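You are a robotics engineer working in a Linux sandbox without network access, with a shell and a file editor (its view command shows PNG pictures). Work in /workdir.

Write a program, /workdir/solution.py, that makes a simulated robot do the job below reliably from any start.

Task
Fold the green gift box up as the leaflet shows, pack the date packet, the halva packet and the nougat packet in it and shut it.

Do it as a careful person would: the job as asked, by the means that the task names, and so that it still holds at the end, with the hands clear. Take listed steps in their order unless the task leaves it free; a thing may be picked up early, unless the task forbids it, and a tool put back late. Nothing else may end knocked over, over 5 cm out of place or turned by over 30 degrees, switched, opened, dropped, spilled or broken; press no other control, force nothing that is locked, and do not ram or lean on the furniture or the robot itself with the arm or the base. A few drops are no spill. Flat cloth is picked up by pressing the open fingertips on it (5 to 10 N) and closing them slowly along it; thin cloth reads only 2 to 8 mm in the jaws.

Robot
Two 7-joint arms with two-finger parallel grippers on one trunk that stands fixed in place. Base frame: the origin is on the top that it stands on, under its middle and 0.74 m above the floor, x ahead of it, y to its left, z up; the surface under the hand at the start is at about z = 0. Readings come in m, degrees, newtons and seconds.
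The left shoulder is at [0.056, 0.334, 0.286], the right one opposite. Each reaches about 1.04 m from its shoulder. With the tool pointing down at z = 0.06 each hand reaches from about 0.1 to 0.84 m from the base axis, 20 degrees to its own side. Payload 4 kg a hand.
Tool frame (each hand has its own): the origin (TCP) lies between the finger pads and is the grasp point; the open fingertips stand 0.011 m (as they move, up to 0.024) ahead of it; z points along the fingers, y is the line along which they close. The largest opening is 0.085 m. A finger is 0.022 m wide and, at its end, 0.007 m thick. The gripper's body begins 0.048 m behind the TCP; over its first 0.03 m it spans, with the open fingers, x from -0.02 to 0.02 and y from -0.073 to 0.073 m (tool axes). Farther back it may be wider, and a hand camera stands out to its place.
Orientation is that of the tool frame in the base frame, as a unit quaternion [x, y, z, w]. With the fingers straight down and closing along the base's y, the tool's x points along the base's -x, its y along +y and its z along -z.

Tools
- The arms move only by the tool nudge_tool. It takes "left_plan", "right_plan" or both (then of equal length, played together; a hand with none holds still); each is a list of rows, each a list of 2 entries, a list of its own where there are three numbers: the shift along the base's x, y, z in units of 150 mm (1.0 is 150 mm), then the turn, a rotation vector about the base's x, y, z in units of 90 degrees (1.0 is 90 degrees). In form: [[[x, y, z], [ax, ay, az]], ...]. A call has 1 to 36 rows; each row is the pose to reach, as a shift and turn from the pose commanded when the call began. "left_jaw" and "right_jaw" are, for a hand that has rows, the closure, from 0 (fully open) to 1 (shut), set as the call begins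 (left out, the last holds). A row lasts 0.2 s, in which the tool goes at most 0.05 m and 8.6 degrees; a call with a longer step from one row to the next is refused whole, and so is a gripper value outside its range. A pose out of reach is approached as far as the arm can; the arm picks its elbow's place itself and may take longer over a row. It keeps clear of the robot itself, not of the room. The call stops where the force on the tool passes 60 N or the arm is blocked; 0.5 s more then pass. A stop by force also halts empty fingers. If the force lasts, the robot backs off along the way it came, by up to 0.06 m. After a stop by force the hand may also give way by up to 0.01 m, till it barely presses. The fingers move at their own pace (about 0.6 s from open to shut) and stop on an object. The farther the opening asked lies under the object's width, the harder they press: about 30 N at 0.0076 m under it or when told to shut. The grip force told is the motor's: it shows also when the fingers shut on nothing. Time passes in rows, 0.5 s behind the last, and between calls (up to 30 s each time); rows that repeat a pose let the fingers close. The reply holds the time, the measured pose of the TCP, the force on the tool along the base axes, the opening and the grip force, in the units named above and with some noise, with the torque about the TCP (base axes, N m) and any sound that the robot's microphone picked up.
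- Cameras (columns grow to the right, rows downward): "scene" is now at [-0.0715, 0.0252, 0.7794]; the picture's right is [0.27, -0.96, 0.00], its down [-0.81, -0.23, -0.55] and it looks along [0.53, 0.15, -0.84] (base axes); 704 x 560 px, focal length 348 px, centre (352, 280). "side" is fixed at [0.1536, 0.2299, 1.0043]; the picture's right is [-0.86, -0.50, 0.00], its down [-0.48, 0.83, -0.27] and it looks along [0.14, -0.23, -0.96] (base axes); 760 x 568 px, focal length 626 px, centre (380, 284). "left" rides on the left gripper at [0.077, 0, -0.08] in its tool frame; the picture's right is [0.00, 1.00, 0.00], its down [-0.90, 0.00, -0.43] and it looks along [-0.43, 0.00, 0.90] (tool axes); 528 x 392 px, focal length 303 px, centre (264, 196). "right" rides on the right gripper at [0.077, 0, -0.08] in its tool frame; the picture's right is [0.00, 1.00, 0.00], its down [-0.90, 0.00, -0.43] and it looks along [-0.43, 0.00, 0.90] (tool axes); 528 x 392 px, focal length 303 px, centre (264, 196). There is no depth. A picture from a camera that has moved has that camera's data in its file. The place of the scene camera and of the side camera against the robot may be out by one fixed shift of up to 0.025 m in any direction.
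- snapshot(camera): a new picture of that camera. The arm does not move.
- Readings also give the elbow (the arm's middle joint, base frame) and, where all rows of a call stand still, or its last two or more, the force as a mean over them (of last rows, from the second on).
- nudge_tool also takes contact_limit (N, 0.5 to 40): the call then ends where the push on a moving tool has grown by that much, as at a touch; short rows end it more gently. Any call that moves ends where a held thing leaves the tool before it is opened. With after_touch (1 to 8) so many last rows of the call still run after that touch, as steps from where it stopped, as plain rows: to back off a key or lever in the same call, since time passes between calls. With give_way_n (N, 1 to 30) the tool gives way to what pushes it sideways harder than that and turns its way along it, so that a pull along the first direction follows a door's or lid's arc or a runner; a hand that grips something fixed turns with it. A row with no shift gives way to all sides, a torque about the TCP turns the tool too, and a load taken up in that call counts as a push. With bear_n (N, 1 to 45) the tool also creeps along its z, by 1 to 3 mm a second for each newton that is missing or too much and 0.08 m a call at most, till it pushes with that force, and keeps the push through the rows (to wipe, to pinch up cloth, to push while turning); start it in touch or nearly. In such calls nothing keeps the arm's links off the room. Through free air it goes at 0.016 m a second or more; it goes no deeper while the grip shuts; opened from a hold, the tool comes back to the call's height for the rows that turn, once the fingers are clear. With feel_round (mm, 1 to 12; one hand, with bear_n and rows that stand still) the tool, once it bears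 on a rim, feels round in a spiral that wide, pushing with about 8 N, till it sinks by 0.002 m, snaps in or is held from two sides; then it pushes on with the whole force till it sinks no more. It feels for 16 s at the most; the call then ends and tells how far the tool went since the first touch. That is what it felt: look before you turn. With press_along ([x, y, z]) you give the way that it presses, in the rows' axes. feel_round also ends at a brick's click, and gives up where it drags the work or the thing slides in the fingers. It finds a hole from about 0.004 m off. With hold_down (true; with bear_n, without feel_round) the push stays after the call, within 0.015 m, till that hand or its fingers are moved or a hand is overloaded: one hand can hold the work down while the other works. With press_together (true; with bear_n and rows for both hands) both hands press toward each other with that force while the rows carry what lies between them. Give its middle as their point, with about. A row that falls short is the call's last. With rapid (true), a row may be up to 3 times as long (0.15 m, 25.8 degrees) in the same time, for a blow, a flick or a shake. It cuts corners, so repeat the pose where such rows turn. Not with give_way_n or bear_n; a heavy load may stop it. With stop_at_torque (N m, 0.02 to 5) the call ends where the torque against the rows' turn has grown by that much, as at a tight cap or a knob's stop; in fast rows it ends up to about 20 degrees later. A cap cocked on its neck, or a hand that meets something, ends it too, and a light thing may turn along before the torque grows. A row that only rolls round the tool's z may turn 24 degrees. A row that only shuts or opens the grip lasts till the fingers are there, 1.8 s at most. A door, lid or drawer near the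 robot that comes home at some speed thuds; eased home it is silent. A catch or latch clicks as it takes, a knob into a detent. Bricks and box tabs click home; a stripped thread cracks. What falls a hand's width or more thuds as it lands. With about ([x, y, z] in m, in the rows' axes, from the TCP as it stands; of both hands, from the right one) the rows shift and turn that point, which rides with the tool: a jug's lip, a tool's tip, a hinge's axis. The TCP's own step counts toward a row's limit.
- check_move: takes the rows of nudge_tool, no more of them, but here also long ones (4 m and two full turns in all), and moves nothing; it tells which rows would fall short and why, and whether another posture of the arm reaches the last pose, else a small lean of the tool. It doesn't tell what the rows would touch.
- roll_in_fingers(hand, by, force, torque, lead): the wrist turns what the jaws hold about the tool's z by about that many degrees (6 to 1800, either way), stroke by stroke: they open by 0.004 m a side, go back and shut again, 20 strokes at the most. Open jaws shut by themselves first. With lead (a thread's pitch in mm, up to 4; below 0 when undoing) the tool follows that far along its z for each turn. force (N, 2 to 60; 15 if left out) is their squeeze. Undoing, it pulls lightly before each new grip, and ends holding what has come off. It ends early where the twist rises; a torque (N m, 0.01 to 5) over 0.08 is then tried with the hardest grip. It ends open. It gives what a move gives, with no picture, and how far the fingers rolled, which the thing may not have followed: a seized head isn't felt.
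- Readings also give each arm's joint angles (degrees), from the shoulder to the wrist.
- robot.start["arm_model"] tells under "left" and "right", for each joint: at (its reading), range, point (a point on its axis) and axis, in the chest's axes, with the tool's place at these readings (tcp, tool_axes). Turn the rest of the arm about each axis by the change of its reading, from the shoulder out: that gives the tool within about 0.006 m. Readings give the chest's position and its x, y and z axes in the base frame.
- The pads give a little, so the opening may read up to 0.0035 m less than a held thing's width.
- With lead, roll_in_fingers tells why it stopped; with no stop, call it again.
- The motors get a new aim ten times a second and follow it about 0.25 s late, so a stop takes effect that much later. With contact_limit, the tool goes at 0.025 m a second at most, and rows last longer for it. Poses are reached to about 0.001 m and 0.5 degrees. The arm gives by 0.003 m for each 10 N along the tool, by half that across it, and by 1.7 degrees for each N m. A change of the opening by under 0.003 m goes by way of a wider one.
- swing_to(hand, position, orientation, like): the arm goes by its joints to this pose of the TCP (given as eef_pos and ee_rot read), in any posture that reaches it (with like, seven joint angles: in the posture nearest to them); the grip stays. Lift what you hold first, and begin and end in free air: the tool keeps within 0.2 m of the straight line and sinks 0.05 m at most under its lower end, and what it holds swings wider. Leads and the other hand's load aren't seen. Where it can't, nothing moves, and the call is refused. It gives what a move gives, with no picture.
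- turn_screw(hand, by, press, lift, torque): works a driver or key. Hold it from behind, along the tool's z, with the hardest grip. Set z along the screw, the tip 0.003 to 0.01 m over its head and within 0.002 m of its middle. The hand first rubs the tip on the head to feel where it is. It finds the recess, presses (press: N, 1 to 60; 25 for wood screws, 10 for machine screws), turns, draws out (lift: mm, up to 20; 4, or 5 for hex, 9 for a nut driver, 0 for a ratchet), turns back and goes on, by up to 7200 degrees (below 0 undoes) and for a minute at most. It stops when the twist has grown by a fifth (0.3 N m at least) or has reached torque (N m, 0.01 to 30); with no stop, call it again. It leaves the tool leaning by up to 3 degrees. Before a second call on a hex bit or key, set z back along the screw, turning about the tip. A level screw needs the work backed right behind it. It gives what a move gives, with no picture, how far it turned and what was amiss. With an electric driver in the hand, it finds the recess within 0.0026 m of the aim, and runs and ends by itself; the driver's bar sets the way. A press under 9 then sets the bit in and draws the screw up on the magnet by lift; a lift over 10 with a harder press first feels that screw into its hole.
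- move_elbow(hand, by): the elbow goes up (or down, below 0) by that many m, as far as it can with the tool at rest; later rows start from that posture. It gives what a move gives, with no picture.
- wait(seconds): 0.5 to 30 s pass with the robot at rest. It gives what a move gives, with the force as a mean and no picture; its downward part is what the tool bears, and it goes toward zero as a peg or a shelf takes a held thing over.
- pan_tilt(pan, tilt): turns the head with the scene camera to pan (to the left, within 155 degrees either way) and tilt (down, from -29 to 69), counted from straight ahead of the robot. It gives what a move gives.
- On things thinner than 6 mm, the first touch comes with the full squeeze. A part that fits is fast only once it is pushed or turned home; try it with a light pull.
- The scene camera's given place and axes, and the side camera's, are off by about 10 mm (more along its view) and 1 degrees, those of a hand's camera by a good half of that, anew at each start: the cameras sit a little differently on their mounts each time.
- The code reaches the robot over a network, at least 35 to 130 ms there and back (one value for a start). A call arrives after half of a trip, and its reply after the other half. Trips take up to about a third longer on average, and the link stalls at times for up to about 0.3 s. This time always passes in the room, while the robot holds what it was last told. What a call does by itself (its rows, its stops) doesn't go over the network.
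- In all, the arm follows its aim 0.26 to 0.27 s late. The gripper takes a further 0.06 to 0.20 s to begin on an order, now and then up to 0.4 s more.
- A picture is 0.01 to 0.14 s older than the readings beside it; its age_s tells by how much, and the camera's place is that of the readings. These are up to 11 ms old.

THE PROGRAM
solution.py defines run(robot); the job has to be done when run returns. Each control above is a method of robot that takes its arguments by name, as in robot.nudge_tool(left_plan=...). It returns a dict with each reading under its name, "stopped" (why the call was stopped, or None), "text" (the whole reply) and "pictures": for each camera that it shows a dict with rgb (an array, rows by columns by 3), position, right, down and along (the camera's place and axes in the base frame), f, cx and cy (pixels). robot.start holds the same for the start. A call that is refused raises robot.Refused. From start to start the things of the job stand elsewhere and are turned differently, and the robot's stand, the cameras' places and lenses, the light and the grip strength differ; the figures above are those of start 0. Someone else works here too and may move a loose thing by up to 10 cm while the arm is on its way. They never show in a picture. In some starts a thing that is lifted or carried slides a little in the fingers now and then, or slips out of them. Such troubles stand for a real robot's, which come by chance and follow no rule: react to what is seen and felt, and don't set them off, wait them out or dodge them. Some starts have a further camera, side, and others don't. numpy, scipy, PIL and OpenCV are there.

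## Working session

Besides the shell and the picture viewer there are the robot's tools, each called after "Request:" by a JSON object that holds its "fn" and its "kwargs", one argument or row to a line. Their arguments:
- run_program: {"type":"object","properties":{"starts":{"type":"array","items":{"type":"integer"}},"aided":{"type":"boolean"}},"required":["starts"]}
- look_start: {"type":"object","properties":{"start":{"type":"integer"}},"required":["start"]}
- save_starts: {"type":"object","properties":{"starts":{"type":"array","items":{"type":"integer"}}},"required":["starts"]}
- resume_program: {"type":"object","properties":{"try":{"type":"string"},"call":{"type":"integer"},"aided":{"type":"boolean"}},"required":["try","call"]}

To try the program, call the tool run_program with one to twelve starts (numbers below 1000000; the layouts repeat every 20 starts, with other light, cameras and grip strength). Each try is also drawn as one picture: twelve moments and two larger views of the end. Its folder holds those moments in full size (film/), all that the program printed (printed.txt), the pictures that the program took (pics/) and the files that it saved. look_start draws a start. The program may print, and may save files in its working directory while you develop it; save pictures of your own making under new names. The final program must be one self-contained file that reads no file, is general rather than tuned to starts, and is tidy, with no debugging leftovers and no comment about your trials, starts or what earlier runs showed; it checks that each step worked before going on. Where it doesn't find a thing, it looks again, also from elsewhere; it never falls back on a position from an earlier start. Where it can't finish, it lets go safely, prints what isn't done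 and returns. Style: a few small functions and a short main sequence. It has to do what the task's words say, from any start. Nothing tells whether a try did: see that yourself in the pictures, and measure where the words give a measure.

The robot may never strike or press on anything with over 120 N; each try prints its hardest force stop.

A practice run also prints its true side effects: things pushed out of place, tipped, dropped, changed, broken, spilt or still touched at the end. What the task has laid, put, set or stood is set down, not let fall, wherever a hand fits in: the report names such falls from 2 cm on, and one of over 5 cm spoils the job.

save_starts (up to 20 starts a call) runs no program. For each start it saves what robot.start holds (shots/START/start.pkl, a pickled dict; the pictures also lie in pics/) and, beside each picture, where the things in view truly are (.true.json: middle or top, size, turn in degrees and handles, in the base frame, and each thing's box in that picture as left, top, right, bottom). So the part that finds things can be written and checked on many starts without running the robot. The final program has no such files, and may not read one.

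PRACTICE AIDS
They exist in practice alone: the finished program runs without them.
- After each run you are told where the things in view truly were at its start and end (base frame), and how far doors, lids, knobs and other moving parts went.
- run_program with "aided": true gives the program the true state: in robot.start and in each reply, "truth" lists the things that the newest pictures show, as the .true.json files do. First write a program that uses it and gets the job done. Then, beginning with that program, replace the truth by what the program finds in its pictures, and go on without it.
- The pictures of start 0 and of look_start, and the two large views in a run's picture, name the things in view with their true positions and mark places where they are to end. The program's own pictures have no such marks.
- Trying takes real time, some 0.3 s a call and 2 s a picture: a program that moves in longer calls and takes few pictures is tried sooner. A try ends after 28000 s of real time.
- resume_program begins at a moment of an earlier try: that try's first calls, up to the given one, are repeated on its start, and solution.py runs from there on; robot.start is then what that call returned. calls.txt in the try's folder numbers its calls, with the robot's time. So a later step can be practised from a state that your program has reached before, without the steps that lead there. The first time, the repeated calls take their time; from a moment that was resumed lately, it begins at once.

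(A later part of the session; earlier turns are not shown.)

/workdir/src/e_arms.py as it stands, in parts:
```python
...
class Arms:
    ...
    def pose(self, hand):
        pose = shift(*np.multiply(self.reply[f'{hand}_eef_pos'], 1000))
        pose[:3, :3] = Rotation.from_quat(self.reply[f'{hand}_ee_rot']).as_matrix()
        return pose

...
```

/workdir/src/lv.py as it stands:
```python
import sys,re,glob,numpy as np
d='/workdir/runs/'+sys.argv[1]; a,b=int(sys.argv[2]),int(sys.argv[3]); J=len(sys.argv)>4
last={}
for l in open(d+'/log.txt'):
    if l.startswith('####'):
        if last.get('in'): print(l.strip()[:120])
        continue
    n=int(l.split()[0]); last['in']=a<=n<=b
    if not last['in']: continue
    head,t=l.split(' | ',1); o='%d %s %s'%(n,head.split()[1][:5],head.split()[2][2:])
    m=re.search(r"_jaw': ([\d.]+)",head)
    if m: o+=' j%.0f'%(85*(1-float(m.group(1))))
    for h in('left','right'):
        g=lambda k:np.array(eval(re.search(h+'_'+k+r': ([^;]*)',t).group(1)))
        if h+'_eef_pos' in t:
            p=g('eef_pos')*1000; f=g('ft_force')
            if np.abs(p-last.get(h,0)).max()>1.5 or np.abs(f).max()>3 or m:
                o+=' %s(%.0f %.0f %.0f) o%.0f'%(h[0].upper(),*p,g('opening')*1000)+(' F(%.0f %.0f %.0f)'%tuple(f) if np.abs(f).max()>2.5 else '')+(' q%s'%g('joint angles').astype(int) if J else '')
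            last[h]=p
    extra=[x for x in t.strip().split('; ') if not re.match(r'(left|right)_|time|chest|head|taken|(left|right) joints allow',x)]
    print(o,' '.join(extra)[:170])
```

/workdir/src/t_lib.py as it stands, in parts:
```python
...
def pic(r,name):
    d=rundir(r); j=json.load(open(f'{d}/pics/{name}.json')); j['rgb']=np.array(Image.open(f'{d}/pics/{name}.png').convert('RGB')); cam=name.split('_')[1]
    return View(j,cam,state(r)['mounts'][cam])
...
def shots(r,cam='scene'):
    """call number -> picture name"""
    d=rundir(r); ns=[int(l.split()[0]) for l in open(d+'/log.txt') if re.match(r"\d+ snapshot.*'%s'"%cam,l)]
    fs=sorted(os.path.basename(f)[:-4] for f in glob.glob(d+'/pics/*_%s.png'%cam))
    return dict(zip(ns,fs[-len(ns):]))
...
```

View /workdir/runs/044_start9/film.png

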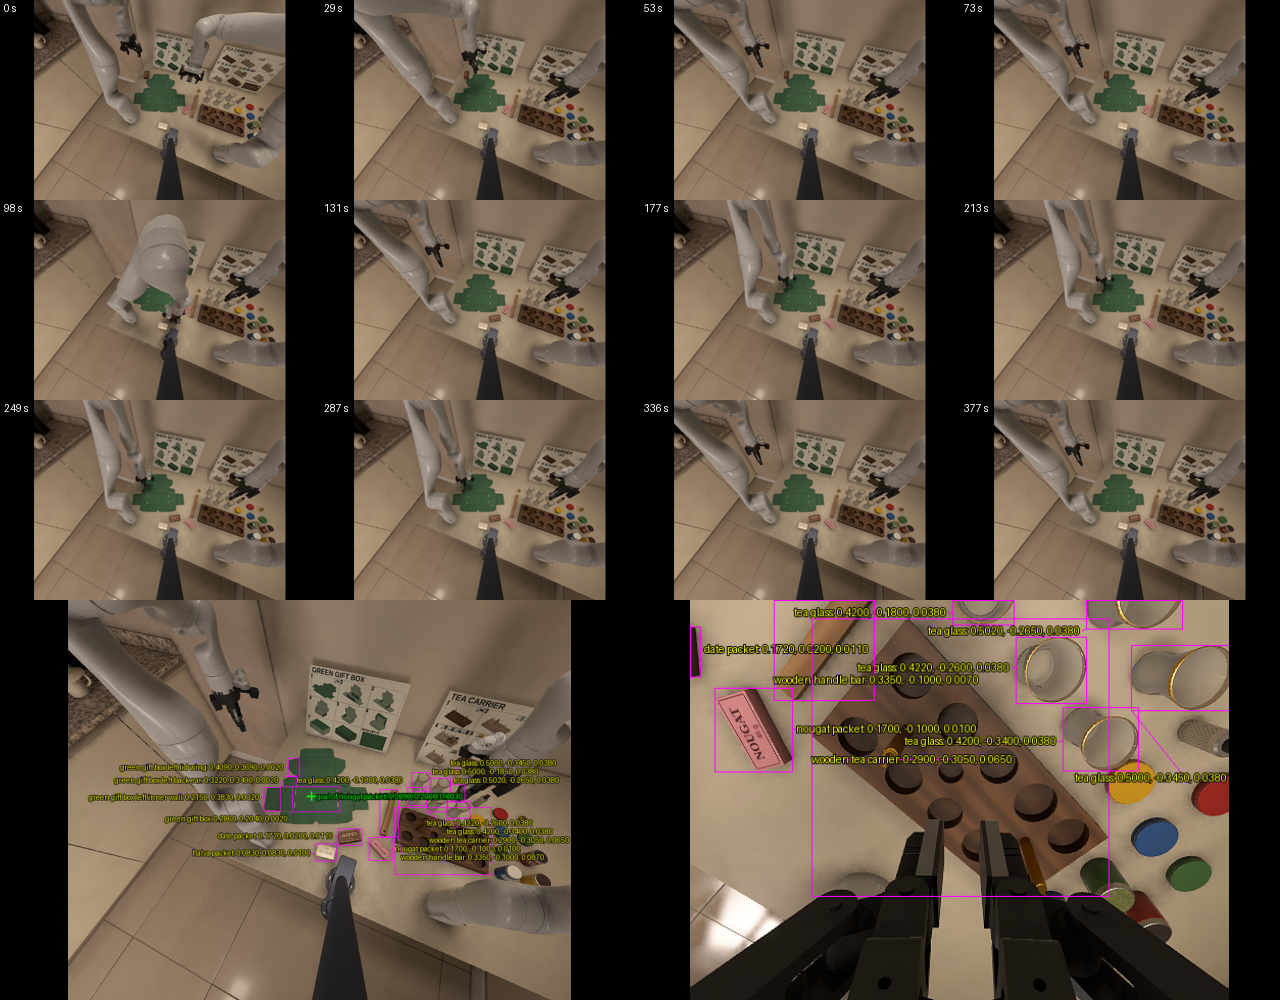

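```bash
cd /workdir/src; python3 lv.py 044_start7 107 122 | cut -c1-170; python3 lv.py 044_start17 504 560 | cut -c1-170; cat > /tmp/a.py <<'E'
exec(open('/workdir/src/t_lib.py').read())
ims=[]
for r,cam,n0 in(('044_start7','left',107),('044_start7','right',107),('044_start17','scene',515),('044_start17','left',525)):
    for n,name in shots(r,cam).items():
        if n>n0:
            v=pic(r,name); print(r,n,name,v.pose[:3,3]); im=v.rgb.astype(np.uint8)
            if cam=='scene': im=cv2.resize(im[200:396,240:504],None,fx=2,fy=2,interpolation=cv2.INTER_CUBIC)
            ims.append(im[:392,:528]); break
while len(ims)<4: ims.append(ims[0]*0)
cv2.imwrite('/tmp/s.png',np.vstack([np.hstack(ims[:2]),np.hstack(ims[2:4])])[...,::-1])
E
python3 /tmp/a.py
```

```text
107 snaps None 
108 check None every row is in reach
109 nudge 318.6 j56 L(616 251 150) o56 R(330 -250 250) o4 
110 snaps None 
111 nudge 321.2 j71 L(616 250 245) o71 R(330 -250 250) o4 
112 nudge 323.0 j19 L(616 251 245) o71 R(330 -250 250) o19 
113 nudge 326.4 L(349 519 249) o71 
114 swing 328.1 L(350 521 250) o71 
115 swing 329.4 
#### recovered
116 snaps None 
117 check None every row is in reach
118 nudge 344.9 j56 L(615 249 151) o56 R(330 -250 250) o19 
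119 snaps None 
120 nudge 347.4 j71 L(617 250 244) o71 R(330 -250 250) o19 
121 nudge 349.0 j34 L(617 250 244) o71 R(330 -250 250) o34 
122 nudge 352.3 L(350 520 249) o71 
504 snaps None 
505 check None every row is in reach
506 nudge 1411.3 j56 L(350 520 250) o4 R(208 -42 145) o57 stops so far: 1, the hardest at 60 N
507 snaps None 
508 nudge 1412.7 R(209 -41 63) o57 stops so far: 1, the hardest at 60 N
509 nudge 1414.7 R(211 -42 27) o57 stops so far: 1, the hardest at 60 N
510 nudge 1416.6 j25 L(350 520 250) o4 R(211 -42 28) o34 stops so far: 1, the hardest at 60 N
#### grip nougat right 0.87 (0.4 0.3 0.0)
511 nudge 1418.0 R(210 -42 118) o34 stops so far: 1, the hardest at 60 N
512 nudge 1418.8 stops so far: 1, the hardest at 60 N
513 nudge 1420.3 R(266 41 119) o34 stops so far: 1, the hardest at 60 N
514 nudge 1421.9 R(322 120 119) o34 stops so far: 1, the hardest at 60 N
515 nudge 1422.7 stops so far: 1, the hardest at 60 N
516 nudge 1427.2 R(320 119 31) o34 stops so far: 1, the hardest at 60 N stopped in row 10 (right hand): the force on the tool changed by as much as was asked the commande
517 nudge 1428.8 j41 L(350 520 250) o4 R(320 119 31) o41 stops so far: 1, the hardest at 60 N
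518 nudge 1430.6 R(317 120 118) o41 stops so far: 1, the hardest at 60 N
519 nudge 1435.1 R(328 -252 249) o41 stops so far: 1, the hardest at 60 N
520 swing 1436.0 stops so far: 1, the hardest at 60 N
521 swing 1437.3 R(330 -250 250) o41 stops so far: 1, the hardest at 60 N
522 snaps None 
523 nudge 1439.8 j19 L(351 520 250) o19 R(330 -250 250) o41 stops so far: 1, the hardest at 60 N
524 nudge 1441.4 j56 L(351 520 250) o19 R(330 -250 250) o56 stops so far: 1, the hardest at 60 N
525 nudge 1442.4 stops so far: 1, the hardest at 60 N
526 swing 1443.3 stops so far: 1, the hardest at 60 N
527 swing 1444.6 stops so far: 1, the hardest at 60 N
#### recovered
528 snaps None 
529 check None every row is in reach
530 nudge 1452.2 j56 L(317 126 149) o56 R(330 -250 250) o56 stops so far: 1, the hardest at 60 N
531 snaps None 
532 nudge 1453.6 L(314 119 61) o56 stops so far: 1, the hardest at 60 N
533 nudge 1455.5 L(315 119 39) o56 stops so far: 1, the hardest at 60 N stopped in row 4 (left hand): the force on the tool changed by as much as was asked the commanded 
534 nudge 1459.1 j70 L(318 120 246) o71 R(330 -250 250) o56 stops so far: 1, the hardest at 60 N
535 nudge 1460.7 j71 L(318 120 246) o71 R(330 -250 250) o71 stops so far: 1, the hardest at 60 N
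536 nudge 1465.4 L(352 519 252) o71 stops so far: 1, the hardest at 60 N
537 swing 1466.4 L(350 520 250) o71 stops so far: 1, the hardest at 60 N
538 swing 1467.7 stops so far: 1, the hardest at 60 N
#### recovered
539 snaps None 
540 check None every row is in reach
541 nudge 1474.9 j56 L(323 124 149) o56 R(330 -250 250) o71 stops so far: 1, the hardest at 60 N
542 snaps None 
543 nudge 1476.4 L(316 120 63) o56 stops so far: 1, the hardest at 60 N
544 nudge 1478.5 L(318 119 27) o56 stops so far: 1, the hardest at 60 N
545 nudge 1480.3 j25 L(318 119 28) o34 R(330 -250 250) o71 stops so far: 1, the hardest at 60 N
#### grip nougat left 0.59 (2.5 0.5 0.0)
546 nudge 1481.7 L(316 118 119) o25 stops so far: 1, the hardest at 60 N
547 nudge 1484.7 j40 L(317 118 243) o40 R(330 -250 250) o71 stops so far: 1, the hardest at 60 N
548 nudge 1486.3 j85 L(317 118 243) o40 R(330 -250 250) o85 stops so far: 1, the hardest at 60 N
549 nudge 1491.0 L(351 522 249) o40 stops so far: 1, the hardest at 60 N
550 swing 1491.9 L(350 520 250) o40 stops so far: 1, the hardest at 60 N
551 swing 1493.2 stops so far: 1, the hardest at 60 N
#### recovered
552 snaps None 
553 check None every row is in reach
554 nudge 1501.4 j56 L(319 122 149) o56 R(330 -250 250) o85 stops so far: 1, the hardest at 60 N
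555 snaps None 
556 nudge 1502.8 L(321 120 63) o56 stops so far: 1, the hardest at 60 N
557 nudge 1504.8 L(322 118 29) o56 stops so far: 1, the hardest at 60 N
558 nudge 1506.7 j25 L(322 118 29) o34 R(330 -250 250) o85 stops so far: 1, the hardest at 60 N
#### grip nougat left 0.61 (-2.7 0.3 1.0)
559 nudge 1508.1 L(323 115 117) o34 stops so far: 1, the hardest at 60 N
560 nudge 1508.9 L(320 121 117) o34 stops so far: 1, the hardest at 60 N
044_start7 110 136_left [628.7 250.6 251.5]
044_start17 522 555_scene [-74.6  24.5 763. ]
044_start17 531 564_left [250.4 140.4 222.4]
```

View /tmp/s.png

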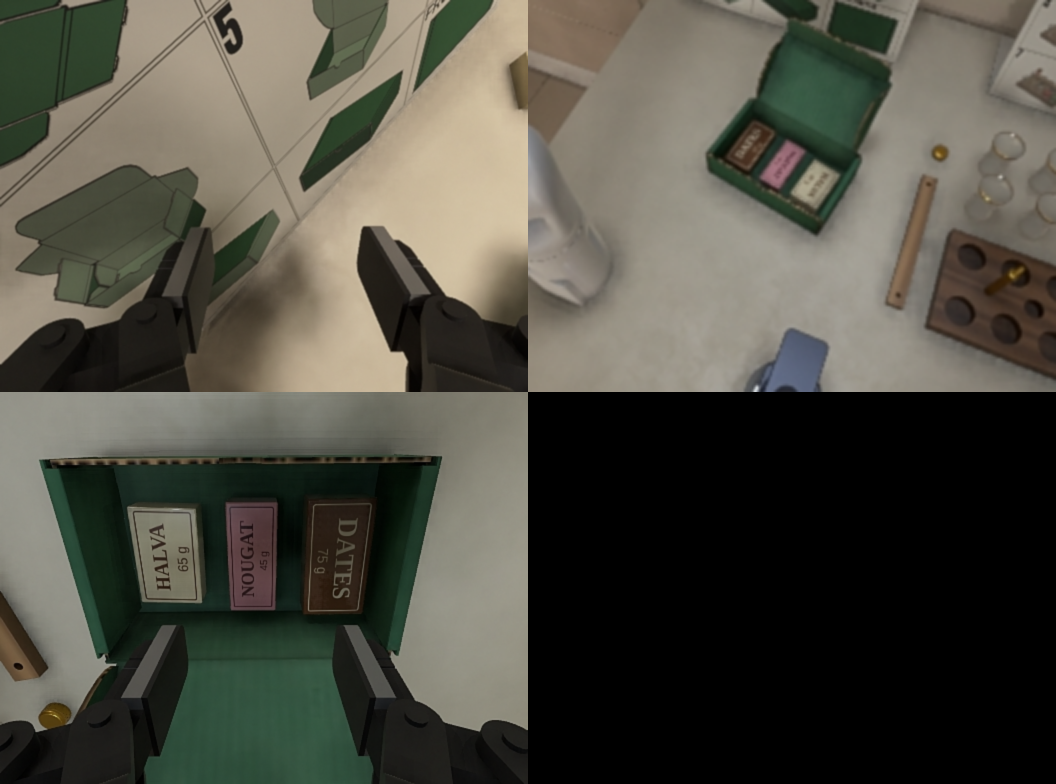

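```bash
cd /workdir/src; ls -la; wc -l [a-h]_*.py; cat a_geometry.py b_vision.py
```

```text
total 188
drwxr-xr-x  2 agent agent  4096 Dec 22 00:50 .
drwxr-xr-x 10 agent agent  4096 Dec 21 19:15 ..
-rw-r--r--  1 agent agent  4204 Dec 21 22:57 a_geometry.py
-rw-r--r--  1 agent agent  6251 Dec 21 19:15 b_vision.py
-rw-r--r--  1 agent agent  3585 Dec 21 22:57 c_packets.py
-rw-r--r--  1 agent agent 18244 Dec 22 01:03 d_steps.py
-rw-r--r--  1 agent agent  6486 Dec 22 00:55 e_arms.py
-rw-r--r--  1 agent agent 11907 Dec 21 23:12 f_plan.py
-rw-r--r--  1 agent agent 11217 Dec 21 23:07 g_job.py
-rw-r--r--  1 agent agent   747 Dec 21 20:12 h_main.py
-rw-r--r--  1 agent agent  1152 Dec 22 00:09 lv.py
-rwxr-xr-x  1 agent agent   102 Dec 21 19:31 mk.sh
-rw-r--r--  1 agent agent   659 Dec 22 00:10 res.py
-rw-r--r--  1 agent agent   900 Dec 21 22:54 t_dbg.py
-rw-r--r--  1 agent agent  1389 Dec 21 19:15 t_fit.py
-rw-r--r--  1 agent agent  2087 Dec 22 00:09 t_lib.py
-rw-r--r--  1 agent agent   762 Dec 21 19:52 t_ov.py
-rw-r--r--  1 agent agent   586 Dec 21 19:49 t_ov2.py
-rw-r--r--  1 agent agent  1211 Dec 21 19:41 t_pk.py
-rw-r--r--  1 agent agent  1765 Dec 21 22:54 t_plan.py
-rw-r--r--  1 agent agent  1629 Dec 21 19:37 t_prep.py
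-rw-r--r--  1 agent agent  2473 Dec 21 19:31 t_reach.py
-rw-r--r--  1 agent agent  1325 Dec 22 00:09 t_side.py
-rw-r--r--  1 agent agent  1166 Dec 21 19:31 x1.py
-rw-r--r--  1 agent agent    65 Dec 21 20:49 x2.py
-rw-r--r--  1 agent agent   850 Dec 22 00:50 x3.py
-rw-r--r--  1 agent agent 29904 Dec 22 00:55 x_res.py
-rw-r--r--  1 agent agent  5429 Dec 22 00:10 z_dev.py
  119 a_geometry.py
  124 b_vision.py
   67 c_packets.py
  343 d_steps.py
  140 e_arms.py
  237 f_plan.py
  217 g_job.py
   18 h_main.py
 1265 total
"""Fold the green gift box, pack the three packets in it and shut it.

Lengths are in mm, angles in degrees and poses are 4 x 4 matrices. The box frame has its origin under
the middle of the box's floor, x toward the lid, y to the left and z up.
"""
import itertools
import re
from contextlib import suppress
from functools import partial
from typing import NamedTuple

import cv2
import numpy as np
from scipy import ndimage
from scipy.optimize import least_squares
from scipy.spatial.transform import Rotation


class Trouble(Exception):
    """A step did not work."""


# ---------------------------------------------------------------- geometry

def sin(angle):
    return np.sin(np.radians(angle))


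def cos(angle):
    return np.cos(np.radians(angle))


def shift(x=0, y=0, z=0):
    pose = np.eye(4)
    pose[:3, 3] = x, y, z
    return pose


def spin(x=0, y=0, z=0):
    pose = np.eye(4)
    pose[:3, :3] = Rotation.from_rotvec(np.radians([x, y, z])).as_matrix()
    return pose


def frame(x, y, yaw):
    return shift(x, y) @ spin(z=yaw)


def place_of(pose):
    return np.array([pose[0, 3], pose[1, 3], np.degrees(np.arctan2(pose[1, 0], pose[0, 0]))])


def apply(pose, points):
    return np.asarray(points, float) @ pose[:3, :3].T + pose[:3, 3]


def difference(start, end):
    """The shift and the rotation vector that take one pose to another."""
    return end[:3, 3] - start[:3, 3], np.degrees(Rotation.from_matrix(end[:3, :3] @ start[:3, :3].T).as_rotvec())


def between(start, end, part):
    way, turn = difference(start, end)
    return shift(*(start[:3, 3] + part * way)) @ spin(*(part * turn)) @ shift(*-start[:3, 3]) @ start


MIRROR = np.diag([1.0, -1.0, 1.0, 1.0])
SIGN = {'left': 1, 'right': -1}
OTHER = {'left': 'right', 'right': 'left'}


# ---------------------------------------------------------------- the things

def symmetric(half):
    return half + [(x, -y) for x, y in reversed(half)]


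def box_panels():
    """Each panel of the blank: its parent, a point on its crease, the crease's axis and its outline."""
    panels = {
        'floor': (None, (0, 0), (0, 0), symmetric([(-59, 98), (59, 98)])),
        'front': ('floor', (-59, 0), (0, 1), symmetric([(-116.5, 95), (-59, 95)])),
        'back': ('floor', (59, 0), (0, -1), symmetric([(59, 95), (117, 95)])),
        'lid': ('back', (117, 0), (0, -1), symmetric([(117, 87), (231.5, 87)])),
        'flap': ('lid', (231.5, 0), (0, -1), symmetric([(231.5, 82), (262, 82), (276.6, 76), (282.5, 62)]))}
    ear = [(114.5, 95), (112, 125), (98, 149), (66, 149), (62, 145), (62, 95)]
    for side, sign in SIGN.items():
        for name, parent, crease, outline in (
                ('front ear', 'front', 95, [(-x, y) for x, y in ear]),
                ('back ear', 'back', 95, ear),
                ('outer', 'floor', 98, [(-60, 98), (-60, 156), (60, 156), (60, 98)]),
                ('top', f'{side} outer', 156, [(-56, 156), (-56, 163), (56, 163), (56, 156)]),
                ('inner', f'{side} top', 163, [(-56, 163), (-53, 218.5), (53, 218.5), (56, 163)]),
                ('wing', 'lid', 87, [(120, 87), (123, 100), (135, 115), (167, 135), (207, 135), (223, 87)])):
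            panels[f'{side} {name}'] = (parent, (0, sign * crease), (sign, 0), [(x, sign * y) for x, y in outline])
    return panels


PANELS = box_panels()


def panel_poses(folds):
    """Each panel's pose in the box frame, with the creases at the angles in folds."""
    poses = {None: np.eye(4)}
    for name, (parent, point, axis, _) in PANELS.items():
        turn = spin(*np.multiply(axis, folds.get(name, 0)))
        poses[name] = poses[parent] @ shift(*point, 1.5) @ turn @ shift(-point[0], -point[1], -1.5)
    del poses[None]
    return poses


def along_outline(corners, spacing):
    """Points along a polygon's sides, clear of its corners, and the direction of the side at each."""
    points, directions = [], []
    for a, b in zip(corners, np.roll(corners, -1, axis=0)):
        count = max(1, int(np.linalg.norm(b - a) / spacing))
        points += [a + (b - a) * (k + 0.5) / count for k in range(count)]
        directions += [(b - a) / np.linalg.norm(b - a)] * count
    return np.array(points), np.array(directions)


# ---------------------------------------------------------------- seeing

CELL = 4
TABLE = np.stack(np.meshgrid(np.arange(-80, 800, CELL), np.arange(-520, 800, CELL), indexing='ij'), -1)


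class View:
    """A picture and where it was taken from."""

    def __init__(self, picture, camera, mount):
        self.camera = camera
        self.rgb = cv2.GaussianBlur(picture['rgb'].astype(np.float32), (0, 0), 0.6)
        self.focus, self.centre = picture['f'], np.array([picture['cx'], picture['cy']]) - 0.5
        self.nominal = np.eye(4)
        self.nominal[:3] = np.c_[picture['right'], picture['down'], picture['along'], np.multiply(picture['position'], 1000)]
        self.remount(mount)

    def remount(self, mount):
        self.pose = self.nominal @ shift(*mount[:3]) @ spin(*mount[3:])

    def project(self, points):
        local = apply(np.linalg.inv(self.pose), points)
        return self.centre + self.focus * local[..., :2] / np.maximum(local[..., 2:], 1)

    def sample(self, pixels):
        return cv2.remap(self.rgb, pixels.astype(np.float32), None, cv2.INTER_LINEAR)

    def from_above(self, grid, height):
        return self.sample(self.project(np.dstack([grid, np.full(grid.shape[:2], height)])))


def greenness(rgb):
    """1 for the box's green, -1 for anything else and 0 where it is too dark to tell."""
    red, green, blue = np.moveaxis(rgb, -1, 0)
    is_green = (green - red > 0.1 * (green + red) + 3) & (green > 1.08 * blue)
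    return np.where(is_green, 1, np.where(green > 55, -1, 0)).astype(np.float32)


def faces_seen(view, box, folds):
    """The corners, in the box frame, of that face of each panel which is turned to the camera."""
    eye = apply(np.linalg.inv(box), view.pose[:3, 3])
    faces = {}
    for name, pose in panel_poses(folds).items():
        height = 3 * (apply(np.linalg.inv(pose), eye)[2] > 0)
        faces[name] = apply(pose, [(x, y, height) for x, y in PANELS[name][3]])
    return faces


def silhouette(view, box, folds):
    mask = np.zeros(view.rgb.shape[:2], np.uint8)
    for corners in faces_seen(view, box, folds).values():
        cv2.fillPoly(mask, [np.round(view.project(apply(box, corners)) * 16).astype(np.int32)], 1, shift=4)
    return mask


def search_box(view, box, folds, turns):
    """The pose, among the given turns and all shifts, at which the box covers the picture's green best."""
    pixels = view.project(np.dstack([TABLE, np.full(TABLE.shape[:2], 3)])).astype(np.float32)
    green = greenness(view.sample(pixels))
    around = np.stack(np.meshgrid(*[np.arange(-320, 321, CELL)] * 2, indexing='ij'), -1)
    middle = (len(around) // 2,) * 2
    best = -np.inf
    for turn in turns:
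        turned = box @ spin(z=turn)
        shape = np.zeros(around.shape[:2], np.uint8)
        for corners in faces_seen(view, turned, folds).values():
            eye, corners = view.pose[:3, 3], apply(turned, corners)
            shadow = eye + (corners - eye) * (eye[2] - 3) / (eye[2] - corners[:, 2:]) - box[:3, 3]
            cv2.fillPoly(shape, [np.round(shadow[:, 1::-1] / CELL + middle).astype(np.int32)], 1)
        pattern = 2.0 * shape - cv2.dilate(shape, np.ones((11, 11)))
        score = cv2.filter2D(green, -1, pattern, borderType=cv2.BORDER_CONSTANT)
        if score.max() > best:
            best = score.max()
            found = frame(*TABLE[np.unravel_index(score.argmax(), score.shape)], place_of(turned)[2])
    return found


def box_edges(view, box, folds, reach):
    """Points on the box's firm outline, the pixels at which the picture shows them, and the outline's normals."""
    loose = ('ear', 'lid', 'wing', 'flap') if 'back' in folds else ('front ear',) if folds else ()
    sides = [along_outline(corners, 4) for name, corners in faces_seen(view, box, folds).items() if not name.endswith(loose)]
    points, directions = (np.vstack(part) for part in zip(*sides))
    pixels = view.project(apply(box, points))
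    normals = (view.project(apply(box, points + directions)) - pixels) @ [[0, 1], [-1, 0]]
    normals /= np.linalg.norm(normals, axis=1, keepdims=True)
    steps = np.arange(-reach, reach + 0.1, 0.5)
    lines = (pixels[:, None] + normals[:, None] * steps[:, None]).astype(np.float32)
    covered = cv2.remap(silhouette(view, box, folds), lines, None, cv2.INTER_NEAREST)
    flip = covered[:, -1] == 1
    normals[flip], lines[flip], covered[flip] = -normals[flip], lines[flip, ::-1], covered[flip, ::-1]
    colours = view.sample(lines)
    good = (covered == (steps < 0))[:, abs(steps) > 1.6].all(axis=1)
    good &= (greenness(colours[:, 0]) > 0) & (greenness(colours[:, -1]) < 0)
    level = (colours[..., 1] - colours[..., 0])[good]
    level = (level - level[:, -1:]) / np.maximum(level[:, :1] - level[:, -1:], 1)
    offsets = np.clip(3 * level - 1, 0, 1).sum(axis=1) * 0.5 - reach - 0.25
    return points[good], pixels[good] + normals[good] * offsets[:, None], normals[good]


def fit_box(views, guesses, folds, mounts=()):
    """The box's pose from its outline in the views. Also corrects the mounts of the cameras that are given."""
    values = np.concatenate([place_of(guesses[-1]), *(mounts[camera] for camera in mounts)])
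    doubt = np.concatenate([[1e4] * 3, *([15] * 3 + [1] * 3 if camera == 'scene' else [5] * 3 + [0.6] * 3 for camera in mounts)])

    def misfit(values, edges):
        for camera, mount in zip(mounts, values[3:].reshape(-1, 6)):
            mounts[camera] = mount
            for view in views:
                if view.camera == camera:
                    view.remount(mount)
        gaps = [((view.project(apply(frame(*values[:3]), points)) - pixels) * normals).sum(axis=1)
                for view, (points, pixels, normals) in zip(views, edges)]
        return np.concatenate(gaps + [values / doubt])

    for reach, slack in ((9, 3), (6, 1), (4, 0.4), (4, 0.4)):
        edges = [box_edges(view, guess, folds, reach) for view, guess in zip(views, guesses)]
        values = least_squares(misfit, values, args=(edges,), loss='cauchy', f_scale=slack, x_scale='jac').x
        gaps = misfit(values, edges)
        guesses = [frame(*values[:3])] * len(views)
    if np.sum(abs(gaps) < 1) < 25:
        raise Trouble('the outline of the box is not in sight')
    return guesses[0]
```

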